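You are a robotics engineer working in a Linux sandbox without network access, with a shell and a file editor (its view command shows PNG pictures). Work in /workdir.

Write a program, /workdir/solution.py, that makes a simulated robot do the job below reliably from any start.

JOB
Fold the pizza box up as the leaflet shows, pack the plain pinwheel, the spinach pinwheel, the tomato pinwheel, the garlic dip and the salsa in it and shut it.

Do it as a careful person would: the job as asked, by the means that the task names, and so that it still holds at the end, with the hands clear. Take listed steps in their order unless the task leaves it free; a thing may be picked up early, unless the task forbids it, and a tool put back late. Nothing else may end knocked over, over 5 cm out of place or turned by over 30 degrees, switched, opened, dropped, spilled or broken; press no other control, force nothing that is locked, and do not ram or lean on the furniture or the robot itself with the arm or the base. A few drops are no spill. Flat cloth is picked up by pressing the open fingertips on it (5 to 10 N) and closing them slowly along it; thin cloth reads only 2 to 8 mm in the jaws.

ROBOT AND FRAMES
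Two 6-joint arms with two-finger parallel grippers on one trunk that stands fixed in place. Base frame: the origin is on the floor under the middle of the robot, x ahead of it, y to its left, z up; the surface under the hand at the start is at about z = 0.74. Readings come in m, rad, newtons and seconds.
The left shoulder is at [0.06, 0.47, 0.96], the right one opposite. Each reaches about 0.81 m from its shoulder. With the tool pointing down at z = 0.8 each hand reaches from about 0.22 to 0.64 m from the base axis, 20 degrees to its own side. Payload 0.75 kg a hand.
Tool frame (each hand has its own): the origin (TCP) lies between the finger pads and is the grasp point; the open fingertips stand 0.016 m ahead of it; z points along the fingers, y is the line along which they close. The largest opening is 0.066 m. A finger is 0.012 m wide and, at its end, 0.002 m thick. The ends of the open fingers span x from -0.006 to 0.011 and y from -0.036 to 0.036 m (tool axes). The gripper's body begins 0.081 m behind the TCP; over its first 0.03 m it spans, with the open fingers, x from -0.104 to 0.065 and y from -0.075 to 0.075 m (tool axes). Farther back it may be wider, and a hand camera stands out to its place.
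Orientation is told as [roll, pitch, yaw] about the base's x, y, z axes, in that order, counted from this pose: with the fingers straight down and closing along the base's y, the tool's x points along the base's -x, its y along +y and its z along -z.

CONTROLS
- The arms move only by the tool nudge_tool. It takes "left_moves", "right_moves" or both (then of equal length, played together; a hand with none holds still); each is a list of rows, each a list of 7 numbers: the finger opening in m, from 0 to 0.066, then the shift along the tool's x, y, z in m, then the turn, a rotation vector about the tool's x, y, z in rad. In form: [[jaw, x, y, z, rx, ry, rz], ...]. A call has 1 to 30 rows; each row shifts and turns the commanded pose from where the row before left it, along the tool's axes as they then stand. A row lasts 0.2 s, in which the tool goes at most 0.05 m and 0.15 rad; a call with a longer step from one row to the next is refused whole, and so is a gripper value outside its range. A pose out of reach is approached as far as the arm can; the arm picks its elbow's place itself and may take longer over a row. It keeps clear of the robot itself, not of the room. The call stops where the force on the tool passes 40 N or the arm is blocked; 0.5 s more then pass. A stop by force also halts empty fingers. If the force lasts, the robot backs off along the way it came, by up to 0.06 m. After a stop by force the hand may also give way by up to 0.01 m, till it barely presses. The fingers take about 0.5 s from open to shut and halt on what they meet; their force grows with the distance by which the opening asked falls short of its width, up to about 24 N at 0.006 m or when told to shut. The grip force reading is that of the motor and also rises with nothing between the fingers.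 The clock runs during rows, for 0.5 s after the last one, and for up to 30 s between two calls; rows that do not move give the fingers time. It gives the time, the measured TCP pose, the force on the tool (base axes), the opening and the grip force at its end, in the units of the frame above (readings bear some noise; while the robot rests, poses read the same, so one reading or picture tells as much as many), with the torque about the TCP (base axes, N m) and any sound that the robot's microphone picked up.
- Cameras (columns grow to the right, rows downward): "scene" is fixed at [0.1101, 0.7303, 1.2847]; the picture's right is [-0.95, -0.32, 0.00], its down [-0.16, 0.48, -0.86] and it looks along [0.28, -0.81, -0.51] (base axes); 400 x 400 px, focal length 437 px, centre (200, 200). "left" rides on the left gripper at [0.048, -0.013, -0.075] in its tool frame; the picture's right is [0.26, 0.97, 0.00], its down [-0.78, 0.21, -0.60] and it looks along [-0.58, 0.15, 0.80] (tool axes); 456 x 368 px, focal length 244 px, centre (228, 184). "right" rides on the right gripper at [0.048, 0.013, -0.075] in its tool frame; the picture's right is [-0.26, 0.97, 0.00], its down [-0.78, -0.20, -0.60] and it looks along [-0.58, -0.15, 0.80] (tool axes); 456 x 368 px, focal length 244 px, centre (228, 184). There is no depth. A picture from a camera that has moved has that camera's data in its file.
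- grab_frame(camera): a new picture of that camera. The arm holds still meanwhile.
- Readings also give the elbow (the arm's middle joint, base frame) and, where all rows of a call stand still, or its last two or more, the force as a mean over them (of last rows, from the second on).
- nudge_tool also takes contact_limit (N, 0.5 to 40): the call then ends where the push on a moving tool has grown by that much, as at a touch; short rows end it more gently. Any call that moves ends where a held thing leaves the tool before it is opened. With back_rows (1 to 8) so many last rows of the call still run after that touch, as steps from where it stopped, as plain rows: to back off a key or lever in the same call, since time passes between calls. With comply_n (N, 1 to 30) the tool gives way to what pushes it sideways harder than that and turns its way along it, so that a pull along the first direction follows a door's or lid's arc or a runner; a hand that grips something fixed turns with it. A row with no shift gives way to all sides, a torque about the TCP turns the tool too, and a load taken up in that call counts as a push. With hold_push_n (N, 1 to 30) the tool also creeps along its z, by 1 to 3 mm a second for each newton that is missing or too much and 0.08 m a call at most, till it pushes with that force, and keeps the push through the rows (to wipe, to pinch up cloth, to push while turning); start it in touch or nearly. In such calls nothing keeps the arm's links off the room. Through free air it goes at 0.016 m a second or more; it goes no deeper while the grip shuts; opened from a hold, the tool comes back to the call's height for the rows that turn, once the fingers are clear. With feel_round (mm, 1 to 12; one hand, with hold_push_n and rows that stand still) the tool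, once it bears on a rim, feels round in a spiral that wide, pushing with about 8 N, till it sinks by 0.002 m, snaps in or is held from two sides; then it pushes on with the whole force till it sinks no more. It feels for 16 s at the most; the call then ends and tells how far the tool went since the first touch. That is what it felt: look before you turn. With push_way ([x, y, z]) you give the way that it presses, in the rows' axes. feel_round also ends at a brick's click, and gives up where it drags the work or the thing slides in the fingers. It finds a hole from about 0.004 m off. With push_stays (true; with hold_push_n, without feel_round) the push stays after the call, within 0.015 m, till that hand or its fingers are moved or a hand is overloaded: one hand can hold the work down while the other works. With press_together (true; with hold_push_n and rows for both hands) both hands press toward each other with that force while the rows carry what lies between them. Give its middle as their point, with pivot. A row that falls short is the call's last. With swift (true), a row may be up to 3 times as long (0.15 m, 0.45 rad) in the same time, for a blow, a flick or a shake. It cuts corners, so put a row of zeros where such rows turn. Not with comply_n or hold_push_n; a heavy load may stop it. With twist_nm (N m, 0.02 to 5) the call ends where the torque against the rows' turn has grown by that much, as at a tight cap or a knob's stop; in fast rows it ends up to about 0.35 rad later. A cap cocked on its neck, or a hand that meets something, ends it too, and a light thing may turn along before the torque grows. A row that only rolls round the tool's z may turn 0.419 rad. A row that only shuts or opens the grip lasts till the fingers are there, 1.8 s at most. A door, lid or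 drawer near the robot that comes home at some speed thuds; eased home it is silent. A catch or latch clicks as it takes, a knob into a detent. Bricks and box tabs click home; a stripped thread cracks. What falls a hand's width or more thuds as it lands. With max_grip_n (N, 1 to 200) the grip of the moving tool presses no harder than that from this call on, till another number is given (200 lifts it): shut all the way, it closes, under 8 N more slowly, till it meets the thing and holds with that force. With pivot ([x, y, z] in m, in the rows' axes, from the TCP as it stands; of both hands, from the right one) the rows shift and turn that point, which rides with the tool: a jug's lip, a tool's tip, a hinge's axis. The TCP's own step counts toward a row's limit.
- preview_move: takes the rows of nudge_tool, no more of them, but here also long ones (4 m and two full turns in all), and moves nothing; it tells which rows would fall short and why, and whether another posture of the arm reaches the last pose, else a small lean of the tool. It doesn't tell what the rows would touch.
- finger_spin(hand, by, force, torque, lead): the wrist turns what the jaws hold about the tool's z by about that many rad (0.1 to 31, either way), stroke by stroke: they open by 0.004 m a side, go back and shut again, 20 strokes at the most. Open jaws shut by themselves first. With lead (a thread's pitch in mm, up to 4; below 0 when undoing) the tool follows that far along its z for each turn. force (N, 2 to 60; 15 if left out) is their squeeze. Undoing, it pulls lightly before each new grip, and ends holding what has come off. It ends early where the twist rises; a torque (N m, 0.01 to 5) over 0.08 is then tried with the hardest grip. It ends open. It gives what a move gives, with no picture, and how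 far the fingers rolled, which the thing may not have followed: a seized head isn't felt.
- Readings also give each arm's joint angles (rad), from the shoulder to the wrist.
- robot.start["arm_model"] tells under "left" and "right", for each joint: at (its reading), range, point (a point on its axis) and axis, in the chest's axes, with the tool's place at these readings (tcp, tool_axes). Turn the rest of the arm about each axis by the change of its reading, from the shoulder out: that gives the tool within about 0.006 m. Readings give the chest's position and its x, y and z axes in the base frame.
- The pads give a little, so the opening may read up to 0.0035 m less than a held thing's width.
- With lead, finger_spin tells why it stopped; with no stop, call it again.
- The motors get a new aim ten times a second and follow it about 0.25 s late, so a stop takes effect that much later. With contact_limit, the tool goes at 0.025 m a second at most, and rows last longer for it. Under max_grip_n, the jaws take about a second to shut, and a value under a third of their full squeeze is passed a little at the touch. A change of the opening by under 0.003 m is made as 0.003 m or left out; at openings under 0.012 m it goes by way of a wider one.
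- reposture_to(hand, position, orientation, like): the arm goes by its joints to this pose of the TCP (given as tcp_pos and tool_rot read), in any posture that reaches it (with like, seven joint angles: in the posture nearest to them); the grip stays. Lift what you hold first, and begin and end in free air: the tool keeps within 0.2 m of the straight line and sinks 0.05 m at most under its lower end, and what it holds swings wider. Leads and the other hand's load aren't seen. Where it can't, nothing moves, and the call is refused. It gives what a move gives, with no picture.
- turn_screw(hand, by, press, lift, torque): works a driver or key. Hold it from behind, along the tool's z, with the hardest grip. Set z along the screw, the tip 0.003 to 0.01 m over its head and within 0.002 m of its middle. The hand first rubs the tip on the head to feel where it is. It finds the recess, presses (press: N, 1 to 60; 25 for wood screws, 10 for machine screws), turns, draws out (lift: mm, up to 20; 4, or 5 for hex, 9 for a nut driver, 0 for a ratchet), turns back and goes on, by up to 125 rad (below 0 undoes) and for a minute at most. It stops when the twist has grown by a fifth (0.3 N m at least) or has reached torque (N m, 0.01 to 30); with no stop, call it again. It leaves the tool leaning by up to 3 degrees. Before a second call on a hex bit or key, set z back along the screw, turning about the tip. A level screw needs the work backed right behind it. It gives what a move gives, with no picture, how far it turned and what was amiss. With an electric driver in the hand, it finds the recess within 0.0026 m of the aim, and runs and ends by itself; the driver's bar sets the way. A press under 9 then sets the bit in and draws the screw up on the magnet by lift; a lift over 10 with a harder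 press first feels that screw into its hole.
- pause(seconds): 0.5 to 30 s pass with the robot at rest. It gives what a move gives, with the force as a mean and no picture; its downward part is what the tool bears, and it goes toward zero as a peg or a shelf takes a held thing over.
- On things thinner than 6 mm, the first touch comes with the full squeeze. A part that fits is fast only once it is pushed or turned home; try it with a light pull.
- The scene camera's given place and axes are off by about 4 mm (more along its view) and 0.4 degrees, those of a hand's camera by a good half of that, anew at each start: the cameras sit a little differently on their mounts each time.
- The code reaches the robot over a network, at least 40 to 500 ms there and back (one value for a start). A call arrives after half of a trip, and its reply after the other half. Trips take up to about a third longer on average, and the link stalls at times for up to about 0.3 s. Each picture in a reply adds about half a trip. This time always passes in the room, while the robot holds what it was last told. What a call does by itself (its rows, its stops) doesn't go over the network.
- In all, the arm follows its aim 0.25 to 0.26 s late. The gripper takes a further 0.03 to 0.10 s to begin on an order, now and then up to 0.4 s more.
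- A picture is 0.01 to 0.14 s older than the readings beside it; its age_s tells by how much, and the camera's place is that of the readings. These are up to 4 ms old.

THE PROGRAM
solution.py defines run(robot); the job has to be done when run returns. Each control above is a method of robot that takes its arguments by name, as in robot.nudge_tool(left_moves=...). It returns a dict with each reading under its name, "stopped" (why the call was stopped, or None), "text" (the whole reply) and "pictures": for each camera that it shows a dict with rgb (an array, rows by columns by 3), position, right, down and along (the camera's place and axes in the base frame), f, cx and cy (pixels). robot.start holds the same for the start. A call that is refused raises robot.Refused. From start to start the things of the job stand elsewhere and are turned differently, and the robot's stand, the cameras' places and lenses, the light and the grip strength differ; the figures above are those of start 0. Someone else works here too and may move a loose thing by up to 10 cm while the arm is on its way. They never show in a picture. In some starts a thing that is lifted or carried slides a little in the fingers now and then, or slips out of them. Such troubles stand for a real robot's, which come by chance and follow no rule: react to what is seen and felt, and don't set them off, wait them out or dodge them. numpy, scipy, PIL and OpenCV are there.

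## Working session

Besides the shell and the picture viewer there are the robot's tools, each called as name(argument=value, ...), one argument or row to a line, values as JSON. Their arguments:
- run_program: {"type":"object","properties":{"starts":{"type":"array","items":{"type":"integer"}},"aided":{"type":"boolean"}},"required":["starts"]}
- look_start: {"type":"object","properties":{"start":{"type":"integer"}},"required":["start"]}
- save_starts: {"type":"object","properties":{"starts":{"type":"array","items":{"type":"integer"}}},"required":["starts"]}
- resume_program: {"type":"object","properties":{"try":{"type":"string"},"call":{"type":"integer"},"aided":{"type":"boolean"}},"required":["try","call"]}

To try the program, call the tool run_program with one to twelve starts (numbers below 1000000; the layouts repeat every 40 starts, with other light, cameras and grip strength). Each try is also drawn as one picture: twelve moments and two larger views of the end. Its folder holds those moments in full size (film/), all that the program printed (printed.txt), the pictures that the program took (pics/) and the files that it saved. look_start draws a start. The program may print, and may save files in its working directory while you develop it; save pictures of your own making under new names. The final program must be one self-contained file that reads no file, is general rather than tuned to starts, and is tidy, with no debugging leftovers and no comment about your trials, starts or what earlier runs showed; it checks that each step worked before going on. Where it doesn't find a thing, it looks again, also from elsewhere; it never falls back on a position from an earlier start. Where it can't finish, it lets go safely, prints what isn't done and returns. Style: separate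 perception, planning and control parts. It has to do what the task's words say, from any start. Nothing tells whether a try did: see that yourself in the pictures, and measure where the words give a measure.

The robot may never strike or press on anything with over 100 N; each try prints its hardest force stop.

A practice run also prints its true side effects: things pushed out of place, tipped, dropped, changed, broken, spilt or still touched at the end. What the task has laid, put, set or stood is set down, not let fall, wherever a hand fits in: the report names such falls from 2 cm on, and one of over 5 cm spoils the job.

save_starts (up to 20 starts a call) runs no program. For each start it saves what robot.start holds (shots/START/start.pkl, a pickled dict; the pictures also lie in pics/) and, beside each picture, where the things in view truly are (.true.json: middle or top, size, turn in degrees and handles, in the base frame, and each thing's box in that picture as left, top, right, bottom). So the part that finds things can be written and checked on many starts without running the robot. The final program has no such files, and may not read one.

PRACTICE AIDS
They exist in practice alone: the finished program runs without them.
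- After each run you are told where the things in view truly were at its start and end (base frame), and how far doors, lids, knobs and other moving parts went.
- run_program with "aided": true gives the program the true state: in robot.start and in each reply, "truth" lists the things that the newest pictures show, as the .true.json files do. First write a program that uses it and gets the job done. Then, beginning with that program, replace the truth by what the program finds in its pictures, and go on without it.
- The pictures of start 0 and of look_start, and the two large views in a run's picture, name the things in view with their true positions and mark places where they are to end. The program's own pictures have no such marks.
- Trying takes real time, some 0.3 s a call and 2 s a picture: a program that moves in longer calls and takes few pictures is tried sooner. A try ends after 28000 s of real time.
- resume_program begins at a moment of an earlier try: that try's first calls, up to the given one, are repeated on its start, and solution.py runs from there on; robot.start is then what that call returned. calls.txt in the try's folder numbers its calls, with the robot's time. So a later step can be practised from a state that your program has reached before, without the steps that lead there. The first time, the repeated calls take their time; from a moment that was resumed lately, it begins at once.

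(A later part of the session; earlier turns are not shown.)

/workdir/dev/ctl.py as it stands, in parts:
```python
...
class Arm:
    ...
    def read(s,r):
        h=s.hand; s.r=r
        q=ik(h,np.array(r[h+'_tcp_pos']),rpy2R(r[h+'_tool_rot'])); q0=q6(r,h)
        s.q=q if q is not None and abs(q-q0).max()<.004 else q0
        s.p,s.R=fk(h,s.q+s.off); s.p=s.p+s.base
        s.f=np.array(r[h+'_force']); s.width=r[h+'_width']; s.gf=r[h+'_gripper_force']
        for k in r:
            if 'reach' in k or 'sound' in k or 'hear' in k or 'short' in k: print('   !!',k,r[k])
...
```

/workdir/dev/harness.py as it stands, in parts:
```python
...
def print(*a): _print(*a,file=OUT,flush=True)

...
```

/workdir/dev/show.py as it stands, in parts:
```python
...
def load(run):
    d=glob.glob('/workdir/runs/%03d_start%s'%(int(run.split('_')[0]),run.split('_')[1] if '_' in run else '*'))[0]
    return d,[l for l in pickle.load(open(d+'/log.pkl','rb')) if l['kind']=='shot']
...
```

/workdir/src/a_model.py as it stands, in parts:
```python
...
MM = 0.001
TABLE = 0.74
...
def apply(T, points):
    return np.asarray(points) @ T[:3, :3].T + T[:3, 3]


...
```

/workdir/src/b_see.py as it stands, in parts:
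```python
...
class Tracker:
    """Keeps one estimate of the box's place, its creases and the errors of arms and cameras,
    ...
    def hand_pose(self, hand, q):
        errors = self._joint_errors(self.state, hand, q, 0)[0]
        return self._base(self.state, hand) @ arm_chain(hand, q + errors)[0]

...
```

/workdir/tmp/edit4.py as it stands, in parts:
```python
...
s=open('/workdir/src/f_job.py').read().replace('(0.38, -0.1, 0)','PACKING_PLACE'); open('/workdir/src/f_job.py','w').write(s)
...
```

```bash
cd /workdir && cat dev/moves.py; python3 dev/moves.py 76_163 255 302 | cut -c1-170; grep -h "== roll_over" runs/07[56]_start*/out.txt runs/069_start*/out.txt | sed 's/hold_down.*spare/spare/' | cut -c1-130 | awk '{$1="";print}' | sed 's/FBE=[-0-9]*//;s/NBE=[-0-9]*//'
```

```text
# moves.py run n0 n1 : moves and looks between two calls
import sys,glob,pickle,numpy as np
np.set_printoptions(precision=0,suppress=True,linewidth=170)
run=sys.argv[1]; d=glob.glob('/workdir/runs/%03d_start%s'%(int(run.split('_')[0]),run.split('_')[1] if '_' in run else '*'))[0]
k=-1
for l in pickle.load(open(d+'/log.pkl','rb')):
    k+=l['kind']=='shot'
    if int(sys.argv[2])<=l.get('n',-1)<=int(sys.argv[3]):
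        if l['kind']=='shot': print(l['n'],'#%d'%k,l['tag'])
        else: print(l['n'],l['hand'][0],'rows',l['rows'],'err',l['err'],'push',l['push'][0],'f',np.array(l['f']),'w%.1f'%l.get('w',-1),'q',np.degrees(l['q']))
255 l rows 1 err [-9. -6.  2.] push [ 1. -3. -4.] f [-3.  9.  6.] w46.0 q [64. 39. 87. -3. 15. 75.]
256 l rows 1 err [-5. -2. -2.] push [ 1. -2. -5.] f [-4.  8.  7.] w53.8 q [ 65.  40.  85. -13.  17.  84.]
257 l rows 1 err [-2.  1. -3.] push [ 1.  0. -5.] f [-5.  8.  6.] w57.3 q [ 66.  42.  82. -19.  22.  90.]
258 l rows 1 err [-2. -2.  1.] push [-0. -1. -7.] f [-1.  6.  9.] w52.3 q [ 66.  43.  81. -21.  24.  93.]
259 l rows 1 err [-3.  2. -4.] push [-0.  1. -9.] f [-2.  5.  9.] w46.4 q [ 67.  44.  80. -23.  27.  94.]
260 l rows 1 err [-3.  2. -4.] push [ -0.   1. -10.] f [-2.  4. 10.] w40.6 q [ 67.  44.  78. -24.  31.  95.]
261 l rows 1 err [-3.  1. -0.] push [  0.   0. -11.] f [-2.  4. 13.] w37.1 q [ 68.  45.  76. -26.  34.  96.]
262 l rows 1 err [-3. -0.  2.] push [  1.  -0. -14.] f [-4.  7. 17.] w35.1 q [ 69.  46.  74. -26.  38.  95.]
263 l rows 1 err [-3.  0.  3.] push [  2.  -1. -15.] f [-6.  9. 21.] w33.9 q [ 69.  47.  71. -26.  41.  95.]
264 l rows 1 err [-3. -0.  3.] push [  4.  -3. -18.] f [-8. 12. 23.] w33.9 q [ 69.  47.  71. -26.  41.  95.]
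265 l rows 1 err [-3.  2.  4.] push [  0.   1. -11.] f [-5.  9. 18.] w38.6 q [ 69.  49.  69. -26.  44.  94.]
266 l rows 1 err [-0. -1.  6.] push [  2.  -2. -11.] f [-7. 14. 19.] w41.3 q [ 70.  51.  64. -26.  47.  93.]
267 l rows 1 err [ 0. -2. 10.] push [  2.  -2. -10.] f [-6. 15. 20.] w41.7 q [ 70.  54.  58. -26.  53.  90.]
268 l rows 2 err [ 2. -5.  5.] push [ 2. -3. -9.] f [-3. 11. 14.] w39.4 q [ 71.  61.  47. -25.  63.  85.]
271 l rows 1 err [-4.  1. -8.] push [ 0.  0. -5.] f [  8. -21.  -4.] w37.8 q [ 72.  66.  41. -25.  68.  83.]
272 l rows 1 err [-4.  0. -1.] push [ 0.  0. -4.] f [-1.  5.  8.] w36.3 q [ 72.  66.  41. -26.  67.  84.]
273 l rows 1 err [-4. -1.  2.] push [ 0.  0. -4.] f [-6. 18. 14.] w37.8 q [ 72.  67.  40. -26.  68.  84.]
276 l rows 1 err [-4. -2.  2.] push [ 0.  0. -2.] f [-6. 14.  9.] w36.3 q [ 72.  66.  41. -26.  67.  84.]
277 l rows 1 err [-4. -4.  2.] push [ 0.  0. -2.] f [  4. -18.  -1.] w35.1 q [ 72.  66.  42. -26.  66.  84.]
278 l rows 1 err [-4. -5.  2.] push [ 0.  0. -2.] f [  5. -20.   0.] w33.5 q [ 72.  65.  43. -26.  66.  84.]
279 l rows 1 err [-4. -7.  2.] push [ 0.  0. -2.] f [  5. -22.  -0.] w33.5 q [ 72.  65.  44. -26.  65.  85.]
280 l rows 1 err [-4. -9.  2.] push [ 0.  0. -2.] f [  6. -24.  -1.] w33.1 q [ 72.  64.  45. -27.  64.  85.]
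281 l rows 1 err [ -4. -10.   2.] push [ 0.  0. -2.] f [ 10. -29.  -1.] w32.8 q [ 72.  63.  47. -27.  63.  85.]
282 l rows 1 err [ -5. -11.   2.] push [ 0.  0. -2.] f [ 10. -30.  -2.] w32.0 q [ 72.  63.  48. -27.  62.  86.]
283 l rows 1 err [ -6. -11.   1.] push [ 0.  0. -2.] f [  9. -30.  -3.] w31.6 q [ 72.  62.  49. -27.  61.  86.]
284 l rows 1 err [ -6. -11.   1.] push [ 0.  0. -2.] f [  8. -23.  -2.] w31.6 q [ 72.  62.  49. -27.  61.  86.]
285 l rows 1 err [ -6. -11.   2.] push [ 0.  0. -5.] f [  5. -13.   0.] w31.6 q [ 72.  62.  49. -27.  61.  86.]
286 l rows 1 err [ -7. -10.   1.] push [ 0.  0. -5.] f [  5. -13.  -1.] w31.2 q [ 72.  62.  49. -27.  61.  86.]
287 l rows 1 err [ -8. -10.   1.] push [ 0.  0. -9.] f [  4. -10.   0.] w30.8 q [ 71.  62.  49. -25.  61.  86.]
288 l rows 1 err [ -8. -10.   1.] push [ 0.  0. -9.] f [  5. -12.   0.] w30.8 q [ 71.  62.  49. -25.  61.  86.]
289 l rows 1 err [ -9. -10.   1.] push [  0.   0. -12.] f [  8. -20.   4.] w30.4 q [ 71.  62.  49. -24.  61.  86.]
290 l rows 1 err [-8. -6.  4.] push [0. 0. 0.] f [ 1. -9. -4.] w45.6 q [ 72.  61.  50. -27.  62.  86.]
292 l rows 3 err [0. 0. 0.] push [0. 0. 0.] f [-5. 14.  5.] w49.5 q [ 73.  59.  53. -27.  64.  87.]
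293 r rows 10 err [-0.  2. -2.] push [0. 0. 0.] f [ 6.  4. -4.] w65.9 q [  18.   17.  121.   56.   45. -108.]
295 r rows 19 err [-1.  0.  2.] push [0. 0. 0.] f [-1. -1. -6.] w65.9 q [ 26.  13. 121.  66.  49.   9.]
296 #65 r fits m489 s0.1 z5 err 6 23 0.4d FW=64+28~4 WT=48+38~7 IW=63+31~7 NS=85-3~2 NFE=86+5~9
297 r rows 13 err [-1. -0. -1.] push [0. 0. 0.] f [-10.  -4.   0.] w65.9 q [24. 25. 98. 53. 63. 84.]
298 #66 r fits m842 s0.2 z14 err 7 22 0.3d FW=64+28~3 WT=48-19~4 IW=63-7~9 FFE=86-4~4 FBE=-3+3~1 NS=85-3~2
299 r rows 19 err [ 1. -1.  1.] push [0. 0. 0.] f [ 5.  2. -4.] w65.9 q [ 15.  19. 138. 104.  60.  -9.]
300 #67 r fits m383 s0.2 z3 err 7 22 0.4d FW=64+28~3 WT=48-18~4 IW=63-5~4 FFE=86-3~4 FBE=-3+3~1 NS=85-3~1
301 r rows 10 err [-1.  0. -1.] push [0. 0. 0.] f [ 4.  1. -5.] w65.9 q [ 11.  18. 146. 105.  58. -73.]
302 #68 r diff m370 s2.1 z1 err 8 16 0.7d FW=64+28~3 WT=48-16~4 IW=63-3~4 FFE=86-5~4 FBE=-3+3~1 NS=85-4~1
 == roll_over[15, -1, 27] spare 11 t=641 [388 -153 -0.3d] FW=27 FS=83 FFE=82  NS=81 NFE=82 
 == roll_over[40, -1, 15] spare 9 t=745 [375 -153 0.2d] FW=27 FS=84 FFE=81  NS=79 NFE=82 
 == roll_over[40, -1, 15] spare 14 t=645 [379 -154 0.5d] FW=27 FS=81 FFE=81  NS=80 NFE=79 
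 == roll_over[40, -1, 15] spare 5 t=716 [395 -157 -1.2d] FW=27 FS=84 FFE=82  NS=81 NFE=81 
 == roll_over[15, -1, 27] spare 8 t=679 [361 -175 -4.3d] FW=28 FS=82 FFE=82  NS=82 NFE=83 
 == roll_over[40, -1, 15] spare 14 t=622 [364 -157 -0.4d] FW=26 FS=82 FFE=82  NS=82 NFE=82 
 == roll_over[40, -1, 15] spare 14 t=734 [377 -154 -0.2d] FW=27 FS=83 FFE=82  NS=79 NFE=82 
 == roll_over[40, 1, 15] spare 12 t=824 [379 -158 -0.3d] FW=52 WT=53 IW=24 FS=86 FFE=86  NS=85 NFE=87 
 == roll_over[40, -1, 15] spare 12 t=638 [376 -157 4.9d] FW=27 FS=83 FFE=82  NS=79 NFE=81 
 == roll_over[40, -1, 15] spare 13 t=707 [383 -152 -0.2d] FW=27 FS=84 FFE=83  NS=82 NFE=81 
 == roll_over[40, -1, 15] spare 13 t=642 [384 -157 -0.5d] FW=27 FS=83 FFE=82  NS=81 NFE=82 
 == roll_over[40, 1, 15] spare 7 t=720 [386 -161 -0.4d] FW=52 WT=53 IW=18 FS=86 FFE=86  NS=85 NFE=88 
 == roll_over[40, -1, 15] spare 14 t=670 [396 -130 0.4d] FW=27 FS=83 FFE=82  NS=80 NFE=83 
 == roll_over[15, -1, 27] spare 11 t=702 [368 -173 -4.8d] FW=27 FS=82 FFE=81  NS=81 NFE=81 
 == roll_over[40, -1, 15] spare 12 t=976 [376 -134 5.7d] FW=27 FS=84 FFE=82  NS=78 NFE=80
 == roll_over[40, -1, 15] spare 14 t=1112 [374 -134 4.8d] FW=90 WT=80 IW=100 FS=89 FFE=90  NS=89 NFE=90
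 == roll_over[15, -1, 27] spare 4 t=593 [348 -178 -0.6d] FW=27 FS=82 FFE=81  NS=80 NFE=80 
 == roll_over[40, -1, 15] spare 9 t=693 [340 -174 2.6d] FW=64 WT=48 IW=63 FS=86 FFE=86  NS=85 NFE=86 
 == roll_over[40, -1, 15] spare 9 t=723 [338 -173 2.6d z2 r1 p0] FW=63 WT=48 IW=63 FS=86 FFE=86  NS=85 NFE=86 
 == roll_over[40, -1, 15] spare 10 t=744 [338 -174 2.3d z2 r1 p0] FW=63 WT=48 IW=63 FS=86 FFE=86  NS=85 NFE=85 
 == roll_over[40, -1, 15] spare 10 t=762 [338 -174 2.4d z3 r1 p0] FW=62 WT=48 IW=63 FS=86 FFE=86  NS=85 NFE=85 
 == roll_over[40, -1, 15] spare 10 t=780 [337 -175 2.2d z3 r1 p0] FW=62 WT=48 IW=63 FS=86 FFE=86  NS=85 NFE=85 
 == roll_over[40, 1, 15] spare 14 t=900 [373 -152 -0.3d] FW=42 WT=51 IW=56 FS=84 FFE=87  NS=85 NFE=85 
 == roll_over[40, 1, 15] spare 14 t=938 [376 -151 -0.4d] FW=42 WT=51 IW=56 FS=84 FFE=87  NS=85 NFE=85 
 == roll_over[40, 1, 15] spare 14 t=1046 [375 -151 -0.3d] FW=90 WT=76 IW=102 FS=89 FFE=90  NS=89 NFE=90 
 == roll_over[40, -1, 27] spare 6 t=647 [368 -174 -4.8d] FW=27 FS=82 FFE=82  NS=82 NFE=83 
 == roll_over[40, -1, 15] spare 14 t=684 [399 -132 -0.0d] FW=27 FS=83 FFE=82  NS=80 NFE=83 
 == roll_over[40, -1, 27] spare 7 t=740 [395 -154 0.1d] FW=28 FS=82 FFE=81  NS=79 NFE=82 
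 == roll_over[40, -1, 27] spare 7 t=691 [396 -155 -0.6d] FW=27 FS=83 FFE=82 NS=81 NFE=80 
 == roll_over[40, -1, 15] spare 7 t=749 [378 -152 0.3d] FW=27 FS=84 FFE=81  NS=81 NFE=81 
 == roll_over[40, -1, 15] spare 14 t=627 [377 -151 0.4d] FW=27 FS=82 FFE=81  NS=80 NFE=81
 == roll_over[40, -1, 27] spare 14 t=887 [395 -149 0.5d] FW=27 FS=83 FFE=82  NS=78 NFE=80 
 == roll_over[40, -1, 15] spare 6 t=711 [367 -156 -1.0d] FW=27 FS=84 FFE=82  NS=82 NFE=83 
 == roll_over[40, -1, 27] spare 12 t=824 [364 -153 -0.7d] FW=90 WT=79 IW=100 FS=89 FFE=90  NS=89 NFE=90 
 == roll_over[40, -1, 15] spare 11 t=646 [375 -149 5.4d] FW=27 FS=83 FFE=82  NS=79 NFE=83 
 == roll_over[15, -1, 27] spare 6 t=668 [367 -176 -5.3d] FW=27 FS=83 FFE=83  NS=80 NFE=80 
 == roll_over[40, -1, 15] spare 14 t=887 [392 -130 0.9d] FW=27 FS=83 FFE=82  NS=80 NFE=82 
 == roll_over[40, -1, 15] spare 14 t=746 [401 -131 0.7d] FW=27 FS=84 FFE=83  NS=81 NFE=80 
 == roll_over[40, -1, 15] spare 7 t=658 [391 -158 -1.0d] FW=27 FS=81 FFE=80  NS=80 NFE=80 
 == roll_over[40, -1, 15] spare 13 t=656 [378 -130 5.3d] FW=27 FS=82 FFE=81  NS=80 NFE=82 
 == roll_over[40, -1, 27] spare 14 t=786 [377 -132 5.1d] FW=90 WT=78 IW=101 FS=89 FFE=90  NS=89 NFE=90 
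 == roll_over[15, -1, 27] spare 6 t=695 [392 -159 0.2d] FW=26 FS=81 FFE=81  NS=80 NFE=80 
 == roll_over[40, -1, 15] spare 14 t=552 [396 -132 -0.1d] FW=27 FS=84 FFE=82  NS=83 NFE=83 
 == roll_over[40, -1, 27] spare 10 t=794 [363 -174 -5.7d] FW=27 FS=82 FFE=82  NS=82 NFE=81 
 == roll_over[15, -1, 27] spare 6 t=731 [364 -173 -5.1d] FW=26 FS=81 FFE=80  NS=82 NFE=81 
 == roll_over[40, -1, 27] spare 14 t=934 [380 -150 -0.1d] FW=52 WT=42 IW=69 FS=84 FFE=86  NS=85 NFE=84 
 == roll_over[40, -1, 15] spare 7 t=796 [382 -157 -0.8d] FW=26 FS=84 FFE=81  NS=78 NFE=79 
 == roll_over[40, -1, 15] spare 14 t=659 [382 -158 -0.5d] FW=27 FS=84 FFE=83  NS=80 NFE=80 
 == roll_over[40, -1, 15] spare 14 t=641 [379 -147 0.7d] FW=27 FS=83 FFE=82  NS=81 NFE=82 
 == roll_over[40, -1, 15] spare 5 t=726 [389 -159 0.3d] FW=27 FS=84 FFE=81  NS=82 NFE=81 
```

```bash
cd /workdir && cat > dev/rolls.py <<'EOF'
import sys,glob,pickle,re,numpy as np
for d in sorted(x for r in sys.argv[1:] for x in glob.glob(f'/workdir/runs/{r}_start*')):
    try: L=pickle.load(open(d+'/log.pkl','rb'))
    except Exception: continue
    lines=open(d+'/out.txt').read().split('\n')
    for k,l in enumerate(lines):
        if '== roll_over' not in l: continue
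        n0=int(l.split()[0]); nxt=[x for x in lines[k+1:] if ' == ' in x or 'TROUBLE' in x][0]; n1=int(nxt.split()[0]) if nxt[0].isdigit() else 9999
        M=[m for m in L if m['kind']=='move' and m['hand']=='left' and n0<m['n']<=n1]
        i=[j for j,m in enumerate(M) if m['rows']>10 and np.linalg.norm(m['push'][0])>4]
        if not i: continue
        M=M[i[0]+1:]; w=[j for j,m in enumerate(M) if m['push'][0][2]<-6.3][:1]
        if not w: continue
        M=M[w[0]:w[0]+11]; seg=lines[k+1:lines.index(nxt,k+1)]; g=[x for x in seg if ' grip' in x]; la=[x for x in seg if 'latched' in x]
        sh=[s for s in L if s['kind']=='shot' and 'floor' in s and s['n']<=M[0]['n']][-1]
        print(d[-12:].split('/')[-1].replace('_start','_').ljust(7),re.search(r'\[.*?\]',l)[0].replace(' ','').ljust(11),' '.join(re.findall(r'(?:FW|FS|NS)=(\d+)',l)),'|',' '.join('%3.0f'%m['err'][2] for m in M),'| F%.0f'%-M[min(6,len(M)-1)]['push'][0][2],'y%.0f'%M[min(6,len(M)-1)]['err'][1],'|',re.search(r'err (\S+ \S+)',sh['tag'])[1],'|',' '.join(g[0].split()[2:7]) if g else '-','|',len(g),la[0].split()[5] if la else '')
EOF
python3 dev/rolls.py 069 075 076
```

```text
069_17  [40,-1,15]  27 83 80 |  -0  -1  -6  -2   0   2   2   5   6  11  15 | F16 y1 | -3 1 | w8.5 g25 89.6 80.3 100.2 | 1 80.3
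069_57  [40,-1,15]  27 84 81 |   1  -3  -4  -1   1   3   2   2   4   8  -7 | F18 y1 | -4 -0 | w8.2 g32 89.6 80.2 100.3 | 1 80.2
069_80  [40,-1,15]  27 81 80 |  -4   1  -1  -7  -4  -1  -1  -3  -3  -2  -0 | F15 y2 | 2 4 | w8.5 g23 89.7 77.6 102.8 | 3 80.0
069_81  [40,-1,15]  27 82 80 |  -2   2  -0  -5  -1   1   1  -0   2   4   8 | F17 y1 | 4 -3 | w8.5 g16 89.9 70.9 109.2 | 7 77.9
069_81  [40,-1,27]  90 89 89 |  10  11   9   9   6   6   6   9   2 | F28 y-8 | 3 1 | - | 0 
069_82  [15,-1,27]  26 81 80 |  -2  -1  -6  -3  -1  -0  -1 -13  -8  -3   2 | F14 y1 | 0 2 | w8.3 g25 89.9 70.6 109.6 | 3 80.2
069_85  [40,-1,15]  27 84 83 |  -0   2  -5  -2   0   2   2   3   5   9  -5 | F18 y2 | 1 3 | w8.3 g33 89.9 71.1 109.1 | 7 80.2
069_87  [40,-1,27]  27 82 82 |  -1  -1  -4  -1   1   2   1  -0  -1  -6  -2 | F16 y1 | 7 2 | w8.1 g32 89.8 74.4 105.9 | 3 80.2
069_89  [15,-1,27]  26 81 82 |   0  -2  -5  -1   1   3   2   3   6  11  15 | F19 y1 | 4 3 | w30.3 g29 87.1 33.2 113.7 | 3 31.0
069_89  [40,-1,27]  52 84 85 | -13  -9  -7  -7  -5  -5  -5  -4  -8  -5  -2 | F3 y3 | 3 -1 | w8.2 g31 90.0 72.7 107.6 | 7 78.8
069_93  [40,-1,15]  26 84 78 |  -1  -2  -6  -3  -0   1   1   2   5   8   9 | F15 y2 | -0 4 | w8.4 g21 89.9 70.9 109.3 | 7 80.2
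069_95  [40,-1,15]  27 84 80 |   0  -0  -6  -2  -0   1   1   2  -2  -6  -1 | F15 y2 | 1 4 | w8.3 g33 89.9 72.9 107.4 | 3 80.2
069_96  [40,-1,15]  27 83 81 |   0  -1  -6  -2   1   2   2   1   3   5  -7 | F15 y1 | 3 -2 | w8.5 g23 89.6 80.3 100.1 | 1 80.3
069_98  [40,-1,15]  27 84 82 |  -1  -0  -6  -3  -0   1  -0   1   3   6  -7 | F16 y0 | -4 3 | w8.3 g31 90.0 70.1 110.0 | 7 80.2
075_121 [15,-1,27]  27 83 81 |   0  -2  -5  -1   1   3   3   3   5   8   5 | F18 y1 | 4 3 | w8.1 g33 89.9 70.6 109.6 | 5 80.2
075_123 [40,-1,15]  27 84 79 |  -1  -3  -5  -2   1   3   3   2   4   7  -9 | F15 y1 | 6 2 | w8.4 g27 90.0 70.6 109.6 | 7 80.5
075_124 [40,-1,15]  27 81 80 |  -0   1  -6  -3  -0   2   1   3   2   6  -7 | F15 y1 | -4 4 | w8.8 g9 89.9 71.6 108.5 | 7 80.5
075_126 [40,-1,15]  27 84 81 |  -2  -1  -6  -2  -0   2   0  -1  -8  -6   1 | F17 y0 | -6 1 | w8.3 g30 90.0 70.4 109.7 | 7 80.3
075_127 [15,-1,27]  28 82 82 |   0  -3  -5  -1   1   3   2   1   2   1 -12 | F17 y1 | 2 1 | w8.3 g32 89.8 73.6 106.7 | 3 80.2
075_128 [40,-1,15]  26 82 82 |  -2   0  -1  -3  -0   1  -1   2   4   8  -7 | F19 y-0 | -2 2 | w8.3 g28 90.0 70.4 109.8 | 5 80.4
075_130 [40,-1,15]  27 83 79 |   0  -2  -5  -2   0   3   2   5   6  12  17 | F17 y1 | 4 3 | - | 0 
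075_130 [40,1,15]   52 86 85 |  -9  -7  -5  -5  -5  -3  -4  -3   1   4   8 | F8 y1 | 2 4 | w8.4 g28 89.8 74.4 105.9 | 7 79.7
075_131 [40,-1,15]  27 83 79 |   1   1  -4  -1   1   3   3   4   7  11  -4 | F19 y0 | 2 7 | w8.4 g21 89.9 73.0 107.2 | 3 80.2
075_134 [40,-1,15]  27 84 82 |   1  -3  -4  -1   2   3   3   2   4   7  -8 | F18 y-1 | -1 1 | w8.4 g30 89.6 80.2 100.3 | 1 80.2
075_135 [40,-1,15]  27 83 81 |   0  -2  -5  -1   1   3   3   6   8  13  20 | F17 y1 | 1 3 | - | 0 
075_135 [40,1,15]   52 86 85 |  -8  -6  -4  -5  -3  -2  -2   1   1   6  10 | F9 y3 | -0 3 | w8.3 g30 90.0 70.7 109.5 | 7 77.7
075_137 [40,-1,15]  27 83 80 |   0  -1  -2  -2   0   2   2   5   7  12  18 | F17 y1 | -3 3 | w8.4 g33 89.6 79.5 101.0 | 3 80.2
075_139 [15,-1,27]  27 82 81 |   1  -3  -4  -1   1   1  -2  -3 -11  -5   1 | F18 y-1 | 3 -1 | w8.1 g29 89.6 81.2 99.3 | 1 81.2
076_161 [40,-1,15]  27 84 78 |   1  -1  -5  -1   1   3   3   4   7  10  14 | F16 y-0 | 4 4 | w8.6 g15 89.9 70.6 109.6 | 7 80.1
076_161 [40,-1,15]  90 89 89 | -12 -11  -8  -8  -7  -3  -2 -17  -6  -2   1 | F1 y3 | 5 8 | w8.6 g20 89.6 80.8 99.7 | 1 80.8
076_163 [15,-1,27]  27 82 80 |   1  -4  -4  -0   2   3   3   4   6  10   5 | F18 y-0 | 7 3 | w31.6 g19 86.4 46.6 100.6 | 3 42.9
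076_163 [40,-1,15]  62 86 85 |  -7  -8  -6  -5  -4  -2  -2   2   7   0   0 | F9 y5 | 5 11 | - | 0 
076_163 [40,1,15]   42 84 85 | -12  -8  -7  -6  -6  -6  -5  -3  -8  -5  -0 | F3 y3 | 7 -0 | w8.6 g22 89.9 71.4 108.8 | 7 76.7
076_174 [40,-1,27]  27 82 82 |  -0  -2  -6  -1   1   2   2   2   4   7 -13 | F17 y0 | -1 1 | w8.3 g31 89.6 80.2 100.2 | 1 80.2
076_177 [40,-1,15]  27 83 80 |  -0  -1  -5  -2   1   2   1   2   4   8  -8 | F17 y0 | -3 -0 | w8.4 g28 89.6 81.1 99.4 | 1 81.1
076_20  [40,-1,27]  28 82 79 |  -0  -1  -6  -2   0   2  -1 -10  -8  -3   3 | F15 y2 | -1 0 | w8.2 g33 90.0 70.7 109.5 | 7 80.3
076_21  [40,-1,27]  27 83 81 |   1  -2  -5  -2   0   1  -2  -2  -7  -7  -1 | F16 y1 | 5 2 | w8.5 g28 89.8 74.8 105.5 | 3 80.2
076_22  [40,-1,15]  27 84 81 |  -1   0  -6  -3  -0   2   1   2   5   9  -2 | F15 y1 | 2 2 | w8.4 g27 89.6 80.3 100.2 | 1 80.3
076_23  [40,-1,15]  27 82 80 |  -1   0  -1  -2   0   2   2   3   6  11  16 | F19 y2 | 2 1 | w8.4 g26 89.6 79.5 101.0 | 3 80.3
076_24  [40,-1,27]  27 83 78 |   1  -3  -5  -1   1   3   2  -0   2   3  -8 | F16 y0 | 2 -4 | w8.4 g29 89.6 80.6 99.9 | 1 80.6
076_25  [40,-1,15]  27 84 82 |  -1  -3  -5  -2   1   2   2   4   5  10  14 | F15 y1 | 2 4 | w8.3 g32 89.8 74.7 105.6 | 7 79.8
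076_26  [40,-1,15]  27 83 79 |  -1  -1  -6  -2   0   2   1   3   5   8  -8 | F15 y1 | 3 1 | w8.5 g26 90.0 70.3 109.8 | 7 80.2
076_27  [15,-1,27]  27 83 80 |  -0  -1  -5  -2  -0   1  -1 -14  -7  -2   4 | F16 y1 | -3 1 | w8.4 g33 89.8 73.6 106.7 | 3 80.2
```

```bash
cd /workdir && sed -n '/DONE s/,/DONE b/p' runs/076_start161/out.txt | cut -c1-200; python3 dev/moves.py 76_161 196 212 | cut -c1-170;  for s in 174 177 20; do grep -B1 -A3 "passed its limit" runs/076_start$s/out.txt | cut -c1-200; done
```

```text
48 DONE s t=118 [378 -132 -1.2d]  
49 == edge_lift[far back ear, 1, 0]  spare 9 t=120 [378 -132 -1.2d] 
64 == drag[(0, -90, 1.3), 0, -90]  spare 14 t=155 [380 -115 -2.6d] FBE=10
71 == edge_lift[far back ear, 1, 0]  spare 14 t=173 [345 -183 2.8d] FBE=10
81 == handling[(far back ear, 40, 4, 1, 12, 47), bend]  spare 14 t=193 [347 -170 1.2d] FBE=24
91 == edge_lift[far side, 1, 0]  spare 14 t=226 [341 -172 2.6d] FS=20 FBE=25
103 == edge_lift[far side, 1, 0]  spare 14 t=264 [330 -173 2.2d] FS=27 FBE=25
113 == squeeze_up[far side, 1, 0]  spare 14 t=291 [317 -173 1.4d] FS=32 FBE=25
122 == handling[(far side, 33, -55, 1, 0, 84), bend]  spare 14 t=317 [317 -175 1.9d] FS=58 FBE=24
134 == handling[(far side, 33, -55, 1, 0, 84), bend]  spare 6 t=359 [303 -174 1.8d] FS=58 FBE=21
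   STOP 139 stopped in row 13 (right hand): the held thing left the tool; the commanded pose is now the measured one
   STOP 140 stopped in row 1 (right hand): the held thing left the tool; the commanded pose is now the measured one
147 == handling[(far side, 33, -55, 1, 0, 84), bend]  spare 3 t=401 [300 -172 2.1d] FS=47 FBE=21
159 == handling[(far side, 33, -55, 1, 0, 84), bend]  spare 5 t=448 [303 -175 2.9d] FS=73 FBE=9
170 == handling[(far side, 27, 0, 1, 0, 84), slide]  spare 14 t=492 [304 -177 3.4d] FS=84 FBE=-3
178 == edge_lift[near back ear, 1, 0]  spare 14 t=511 [397 -200 -0.3d] FS=83 FBE=-3
188 == handling[(far side, 27, 0, 1, 0, 84), slide]  spare 14 t=533 [400 -196 -2.9d] FS=83 FBE=-3 NBE=17
197 == handling[(near back ear, 40, -4, 1, -12, 47), bend]  spare 14 t=556 [400 -203 4.0d] FS=84 FBE=-3 NBE=17
   STOP 200 stopped in row 8 (right hand): the force on the tool passed its limit at 58 N (the readings are from after the stop); th
fold the near side up: the right hand was stopped; trying again
207 == handling[(near back ear, 40, -4, 1, -12, 47), bend]  spare 14 t=577 [400 -204 4.0d] FS=84 FBE=-3 NBE=16
   STOP 210 stopped in row 8 (right hand): the force on the tool passed its limit at 52 N (the readings are from after the stop); th
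fold the near side up: the right hand was stopped; trying again
215 == handling[(near back ear, 40, -4, 1, -12, 47), bend]  spare 14 t=591 [400 -199 2.9d] FS=84 FBE=-3 NBE=21
225 == edge_lift[near side, 1, 0]  spare 14 t=617 [409 -206 -1.0d] FS=84 FBE=-3 NS=19 NBE=24
235 == squeeze_up[near side, 1, 0]  spare 14 t=645 [421 -206 -0.9d] FS=84 FBE=-3 NS=31 NBE=24
244 == handling[(near side, 33, 0, 1, 0, 84), bend]  spare 14 t=673 [422 -205 -1.1d] FS=83 FBE=-3 NS=57 NBE=23
256 == handling[(near side, 33, 55, 1, 0, 84), bend]  spare 14 t=718 [436 -204 -2.0d] FS=83 FBE=-3 NS=67 NBE=19
267 DONE a t=756 [437 -201 -1.9d] FS=83 FBE=-3 NS=83 
268 == handling[(far side, 27, 0, 1, 0, 84), slide]  spare 14 t=759 [437 -201 -1.9d] FS=83 FBE=-3 NS=83
277 == handling[(far front ear, 36, -4, -1, -90, None), bend]  spare 14 t=780 [354 -221 -4.9d] FS=84 FBE=-3 NS=83
291 == handling[(near front ear, 36, 4, -1, 90, None), bend]  spare 6 t=829 [360 -225 -1.2d] FS=84 FFE=82 FBE=-3 NS=83
307 DONE b t=880 [353 -230 -5.9d] FS=84 FFE=82 FBE=-3 NS=82 NFE=80 
196 r rows 15 err [-0.  0.  2.] push [0. 0. 0.] f [ 6.  3. -4.] w65.9 q [ 23.  24. 108.   3.  75. -54.]
197 #50 r fits m479 s0.0 z0 err 7 2 -0.2d 
198 r rows 25 err [-3. -0. -1.] push [0. 0. 0.] f [ 5. -1. -5.] w30.1 q [-16.   9. 152.  65.  46. -76.]
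199 #51 r fits m483 s0.4 z4 err 6 2 -0.1d 
200 r rows 8 err [0. 0. 0.] push [0. 0. 0.] f [-1.  3. -3.] w29.4 q [ -6.  22. 153.  91.  41. -95.]
201 r rows 1 err [-0.  4.  4.] push [0. 0. 0.] f [-1.  4.  8.] w40.5 q [ -6.  22. 154.  91.  42. -95.]
202 r rows 3 err [ 1. -3. -1.] push [0. 0. 0.] f [ 4.  0. -7.] w43.4 q [-17.  11. 155.  70.  44. -81.]
204 r rows 7 err [-1.  2.  1.] push [0. 0. 0.] f [ 4. -1. -3.] w65.9 q [ -4.  -4. 158.  70.  39. -39.]
205 #52 r fits m574 s0.1 z10 err 4 2 0.6d 
206 r rows 13 err [0. 0. 0.] push [0. 0. 0.] f [-5.  0.  3.] w65.9 q [  -4.   23.  130.   53.   61. -119.]
207 #53 r fits m444 s0.1 z2 err 5 2 0.4d 
208 r rows 11 err [-1.  1.  0.] push [0. 0. 0.] f [ 4. -1. -5.] w30.1 q [-17.   9. 152.  66.  47. -78.]
209 #54 r fits m506 s0.7 z10 err 4 2 0.3d 
210 r rows 8 err [0. 0. 0.] push [0. 0. 0.] f [-1.  1.  2.] w29.6 q [ -7.  22. 154.  93.  41. -97.]
211 r rows 1 err [-0.  3.  3.] push [0. 0. 0.] f [-3.  0. 14.] w41.0 q [ -7.  22. 154.  92.  42. -98.]
212 r rows 3 err [-2. -1. -2.] push [0. 0. 0.] f [ 4. -1. -6.] w43.5 q [-18.  11. 156.  72.  44. -84.]
145 == squeeze_up[near side, 1, 0]  spare 14 t=342 [413 -187 -5.3d] FS=84 FFE=-7 FBE=-3 NS=30 NBE=20
   STOP 149 stopped in row 5 (right hand): the force on the tool passed its limit at 40 N (the readings are from after the stop); th
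fold the near side up: the right hand was stopped; trying again
156 == squeeze_up[near side, 1, 0]  spare 14 t=367 [414 -187 -5.6d] FS=84 FFE=-7 FBE=-3 NS=30 NBE=20
   STOP 160 stopped in row 11 (right hand): the held thing left the tool; the commanded pose is now the measured one
82 == edge_lift[far side, 1, 0]  spare 14 t=194 [368 -44 -21.7d] FS=21 FBE=24
   STOP 89 stopped in row 3 (right hand): the force on the tool passed its limit at 40 N (the readings are from after the stop); th
fold the far side up: the right hand was stopped; trying again
94 == squeeze_up[far side, 1, 0]  spare 14 t=222 [354 -39 -22.6d] FS=30 FBE=24
103 == handling[(far side, 33, 0, 1, 0, 84), bend]  spare 14 t=249 [354 -37 -22.8d] FS=60 FBE=18
101 == squeeze_up[near side, 1, 0]  spare 14 t=245 [436 -157 -9.6d] NS=32 NBE=25
   STOP 105 stopped in row 7 (right hand): the force on the tool passed its limit at 40 N (the readings are from after the stop); th
fold the near side up: the right hand was stopped; trying again
110 == squeeze_up[near side, 1, 0]  spare 14 t=265 [439 -157 -10.2d] NS=32 NBE=24
   STOP 114 stopped in row 11 (right hand): the held thing left the tool; the commanded pose is now the measured one
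```

```bash
cd /workdir && cat > tmp/t_z.py <<'EOF'
exec(open('/workdir/dev/lib.py').read())
import re
for d in sorted(glob.glob('/workdir/runs/076_start*')):
    L=pickle.load(open(d+'/log.pkl','rb')); tr=Tracker.__new__(Tracker); out={'left':[],'right':[]}; last=-9
    for l in L:
        if 'fit' in l and 'fits' in l['tag']: tr.state=l['fit']
        if l['kind']=='move':
            T=tr.hand_pose(l['hand'],l['q']) if hasattr(tr,'state') else None
            if T is not None and l['push'][0][2]<-15 and T[2,3]<.76 and l['n']>last+6 and l['w']>50:
                z=min(apply(T,[x,s*l['w']/2*MM,0])[2] for s in(1,-1) for x in(-.0013,.0082)); out[l['hand']].append('%.1f'%((z-TABLE)*1e3-2.6)); last=l['n']
            if d.endswith('161') and l['n'] in(200,210): print('stop tip z',[(apply(T,[x,s*l['w']/2*MM,0])[2]-TABLE)*1e3 for s in(1,-1) for x in(-.0013,.0082)])
    print(d[-3:],'R',*out['right'],' L',*out['left'])
EOF
python3 tmp/t_z.py
```

```text
stop tip z [np.float64(21.78665088416054), np.float64(20.46568485291578), np.float64(2.870777861972762), np.float64(1.5498118307278874)]
stop tip z [np.float64(22.79127306819828), np.float64(21.280931670667023), np.float64(3.8304739060371906), np.float64(2.3201325085058233)]
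161 R -0.0 1.1 1.1 1.1 0.6 1.0 -2.1 0.6 0.9 1.1 0.7  L 1.8 1.6 1.0 0.8 0.8 0.2 0.6 0.1
163 R -2.8 -0.6 -0.5 -2.6 -0.4 -0.2 -0.1 -0.3 -0.4 -0.4 -0.3  L
174 R -2.4 -0.3 -0.6 -2.1 -0.2 -0.2 -0.2 -0.3  L 0.5 0.3 -0.0 -0.0 0.1 -0.3 -0.4 0.0
177 R -1.6 0.5 -0.0 -0.1 -1.7 0.5 0.6 0.2  L 1.6 5.1 1.0 0.9 0.5 0.3 0.2 0.5
t20 R 0.7 -2.6 -0.1 0.4 0.4 0.4 -1.8 0.1 0.2 -0.0 0.1  L 0.6 0.8 0.5 0.5 0.4 0.1 0.4 0.4
t21 R -3.2 -1.0 -0.9 -3.0 -0.5 -0.6 -0.7 -0.7  L 0.2 1.0 0.7 0.3 0.4 0.4 4.9 0.2
t22 R -2.2 -0.0 0.0 -0.4 -1.8 -0.0 -0.0 0.2  L 0.2 0.5 0.0 -0.1 0.1 -0.1 -0.3 -0.3
t23 R -2.3 -0.1 -0.5 -0.4 -0.7 -2.2 -0.3 -0.3 -0.2 -0.1  L 0.4 0.8 0.5 0.5 0.5 0.5 0.5 0.4
t24 R -1.9 0.5 0.6 0.7 0.5 0.7 0.6 1.0 0.6 -1.3 0.5 0.3 1.1 0.8 0.4 0.3  L 1.0 1.3 1.3 1.2 0.9 0.7 6.4 0.8
t25 R -2.1 0.1 0.0 0.1 -1.5 0.6 0.6 0.7 0.6  L 0.5 1.2 0.6 0.6 0.3 0.2 -0.1 0.4
t26 R -1.7 -0.1 -0.3 -2.0 -0.2 -0.2 -0.0 0.2  L 0.7 5.7 0.5 0.4 0.3 0.3 0.3 0.0 0.3 0.2
t27 R -2.5 0.3 0.2 -1.1 -0.9 -1.1 0.7 0.3 0.1 0.4  L 1.1 5.2 0.8 0.6 -0.3 0.6 0.2 0.1
```

```bash
cd /workdir && python3 dev/moves.py 76_161 123 170 | cut -c1-150; cat > tmp/t_ob.py <<'EOF'
import sys,glob,pickle,re,numpy as np
for d in sorted(x for r in sys.argv[1:] for x in glob.glob(f'/workdir/runs/{r}_start*')):
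    try: L=pickle.load(open(d+'/log.pkl','rb'))
    except Exception: continue
    lines=[x for x in open(d+'/out.txt').read().split('\n') if ' == ' in x or 'DONE' in x]; o=[]
    for l,nx in zip(lines,lines[1:]):
        m=re.search(r'\((far|near) side, (33|29), .*bend',l)
        if not m: continue
        key=m[1][0].upper()+'S='; M=[x for x in L if x['kind']=='move' and x['hand']=='right' and int(l.split()[0])<x['n']<=int(nx.split()[0]) and x['w']<12]
        o.append('%s%s>%s w%s g%.0f'%(key[0],re.search(key+r'(\d+)',l)[1],re.search(key+r'(\d+)',nx)[1],'/'.join('%.1f'%x['w'] for x in M[:2]),M[0]['g'] if M else 0))
    print(d[-12:].replace('_start','_').split('/')[-1],' | '.join(o))
EOF
python3 tmp/t_ob.py 069 075 076
```

```text
123 r rows 20 err [-1.  2.  1.] push [0. 0. 0.] f [-8. -4.  1.] w38.1 q [ 32.  31.  85.   1.  70. -61.]
124 #35 r fits m349 s0.0 z1 err 6 1 0.3d 
125 r rows 6 err [-2.  2.  1.] push [0. 0. 0.] f [ 8.  5. -4.] w15.0 q [ 33.  35.  93.   2.  58. -61.]
126 r rows 1 err [-2.  3.  4.] push [0. 0. 0.] f [ 6.  4. -1.] w4.6 q [ 34.  34.  93.   2.  58. -61.]
127 r rows 13 err [ 9.  5. 22.] push [0. 0. 0.] f [ 2. -2. 26.] w11.2 q [  57.   32.  133. -118.   52.   76.]
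129 r rows 16 err [1. 5. 5.] push [0. 0. 0.] f [-5. -2.  6.] w4.3 q [ 34.  34.  93.   2.  58. -61.]
130 r rows 4 err [-2.  2.  1.] push [0. 0. 0.] f [ 0. -1. -4.] w28.2 q [ 33.  30.  90.   1.  67. -61.]
131 r rows 8 err [-2.  1.  1.] push [0. 0. 0.] f [ 7.  5. -2.] w65.9 q [ 33.  19.  98.   3.  62. -13.]
132 #36 r fits m317 s0.0 z2 err 7 -0 0.6d 
133 r rows 14 err [-2.  1.  1.] push [0. 0. 0.] f [-11.  -6.  -2.] w65.9 q [26. 36. 63. 18. 93. 17.]
134 #37 r fits m479 s0.0 z2 err 5 1 0.6d 
135 r rows 13 err [-1.  3.  1.] push [0. 0. 0.] f [ 9.  4. -2.] w38.1 q [ 33.  30.  88.   1.  69. -61.]
136 #38 r fits m352 s0.0 z1 err 5 1 0.5d 
137 r rows 6 err [-4.  2.  2.] push [0. 0. 0.] f [ 8.  4. -4.] w15.0 q [ 35.  33.  97.   2.  56. -60.]
138 r rows 1 err [-5.  2.  3.] push [0. 0. 0.] f [ 5.  3. -0.] w5.0 q [ 35.  33.  97.   2.  57. -60.]
141 r rows 13 err [1. 1. 0.] push [0. 0. 0.] f [-3. -1. -2.] w0.0 q [  60.   34.  134. -117.   51.   78.]
143 r rows 16 err [ 2. -0. -1.] push [0. 0. 0.] f [-7. -3.  2.] w0.0 q [ 34.  34.  96.   1.  57. -60.]
144 r rows 4 err [ 2. -2. -1.] push [0. 0. 0.] f [ 0.  0. -4.] w28.0 q [ 34.  29.  92.   1.  66. -60.]
146 r rows 21 err [-1.  1.  1.] push [0. 0. 0.] f [ 6.  1. -4.] w65.9 q [ 11.  12. 132.  59.  32. -65.]
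147 #39 r fits m449 s0.0 z1 err 4 -1 0.8d 
148 r rows 23 err [1. 2. 2.] push [0. 0. 0.] f [-4. -4.  2.] w38.1 q [ 33.  30.  88.   1.  69. -61.]
149 #40 r fits m362 s0.0 z9 err 5 0 0.5d 
150 r rows 7 err [-0.  1. -3.] push [0. 0. 0.] f [ 8.  4. -3.] w15.4 q [ 35.  33.  97.   2.  56. -60.]
151 r rows 1 err [-2.  2.  2.] push [0. 0. 0.] f [4. 3. 0.] w4.0 q [ 35.  33.  97.   2.  57. -60.]
152 r rows 13 err [10.  5. 19.] push [0. 0. 0.] f [ 1. -2. 27.] w11.0 q [  60.   32.  135. -118.   53.   78.]
154 r rows 16 err [3. 1. 3.] push [0. 0. 0.] f [-5. -3.  5.] w1.9 q [ 35.  33.  97.   1.  56. -60.]
155 r rows 4 err [-0. -2. -1.] push [0. 0. 0.] f [-0.  1. -5.] w28.2 q [ 34.  28.  94.   1.  65. -61.]
156 r rows 22 err [-2. -0. -2.] push [0. 0. 0.] f [1. 1. 4.] w65.9 q [  5.  14. 134.  55.  35. -18.]
157 #41 r fits m476 s0.0 z4 err 4 0 0.8d FS=73-3~2 FBE=9+3~1
158 r rows 22 err [-2.  1. -0.] push [0. 0. 0.] f [ 6. -0. -3.] w65.9 q [ 11.  -1. 141.  75.  29. 119.]
159 #42 r fits m520 s0.0 z4 err 5 1 0.5d FFE=1-3~1
161 r rows 29 err [-1.  1.  0.] push [0. 0. 0.] f [-7. -5.  1.] w38.1 q [ 34.  28.  90.   1.  68. -61.]
162 #43 r fits m355 s0.0 z2 err 5 2 0.5d 
163 r rows 6 err [-1. -1. -1.] push [0. 0. 0.] f [ 6.  4. -4.] w15.0 q [ 34.  33.  96.   2.  57. -62.]
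164 r rows 1 err [-1.  0.  0.] push [0. 0. 0.] f [6. 3. 0.] w2.1 q [ 34.  33.  96.   2.  57. -62.]
165 r rows 13 err [ 1. -0.  4.] push [0. 0. 0.] f [1. 2. 8.] w3.4 q [  60.   33.  135. -119.   51.   78.]
167 r rows 16 err [1. 0. 1.] push [0. 0. 0.] f [-6. -4.  3.] w1.9 q [ 35.  33.  96.   1.  57. -61.]
168 r rows 4 err [ 1. -1.  2.] push [0. 0. 0.] f [ 0.  1. -4.] w28.0 q [ 34.  28.  93.   1.  66. -61.]
169 r rows 9 err [-1. -1. -1.] push [0. 0. 0.] f [ 6.  5. -2.] w65.9 q [ 29.  15. 111. -10.  53. -40.]
170 #44 r fits m500 s0.0 z1 err 6 -0 0.3d Traceback (most recent call last):
  File "/workdir/tmp/t_ob.py", line 9, in <module>
    key=m[1][0].upper()+'S='; M=[x for x in L if x['kind']=='move' and x['hand']=='right' and int(l.split()[0])<x['n']<=int(nx.split()[0]) and x['w']<12]
                                                                                                                                               ~^^^^^
KeyError: 'w'
```

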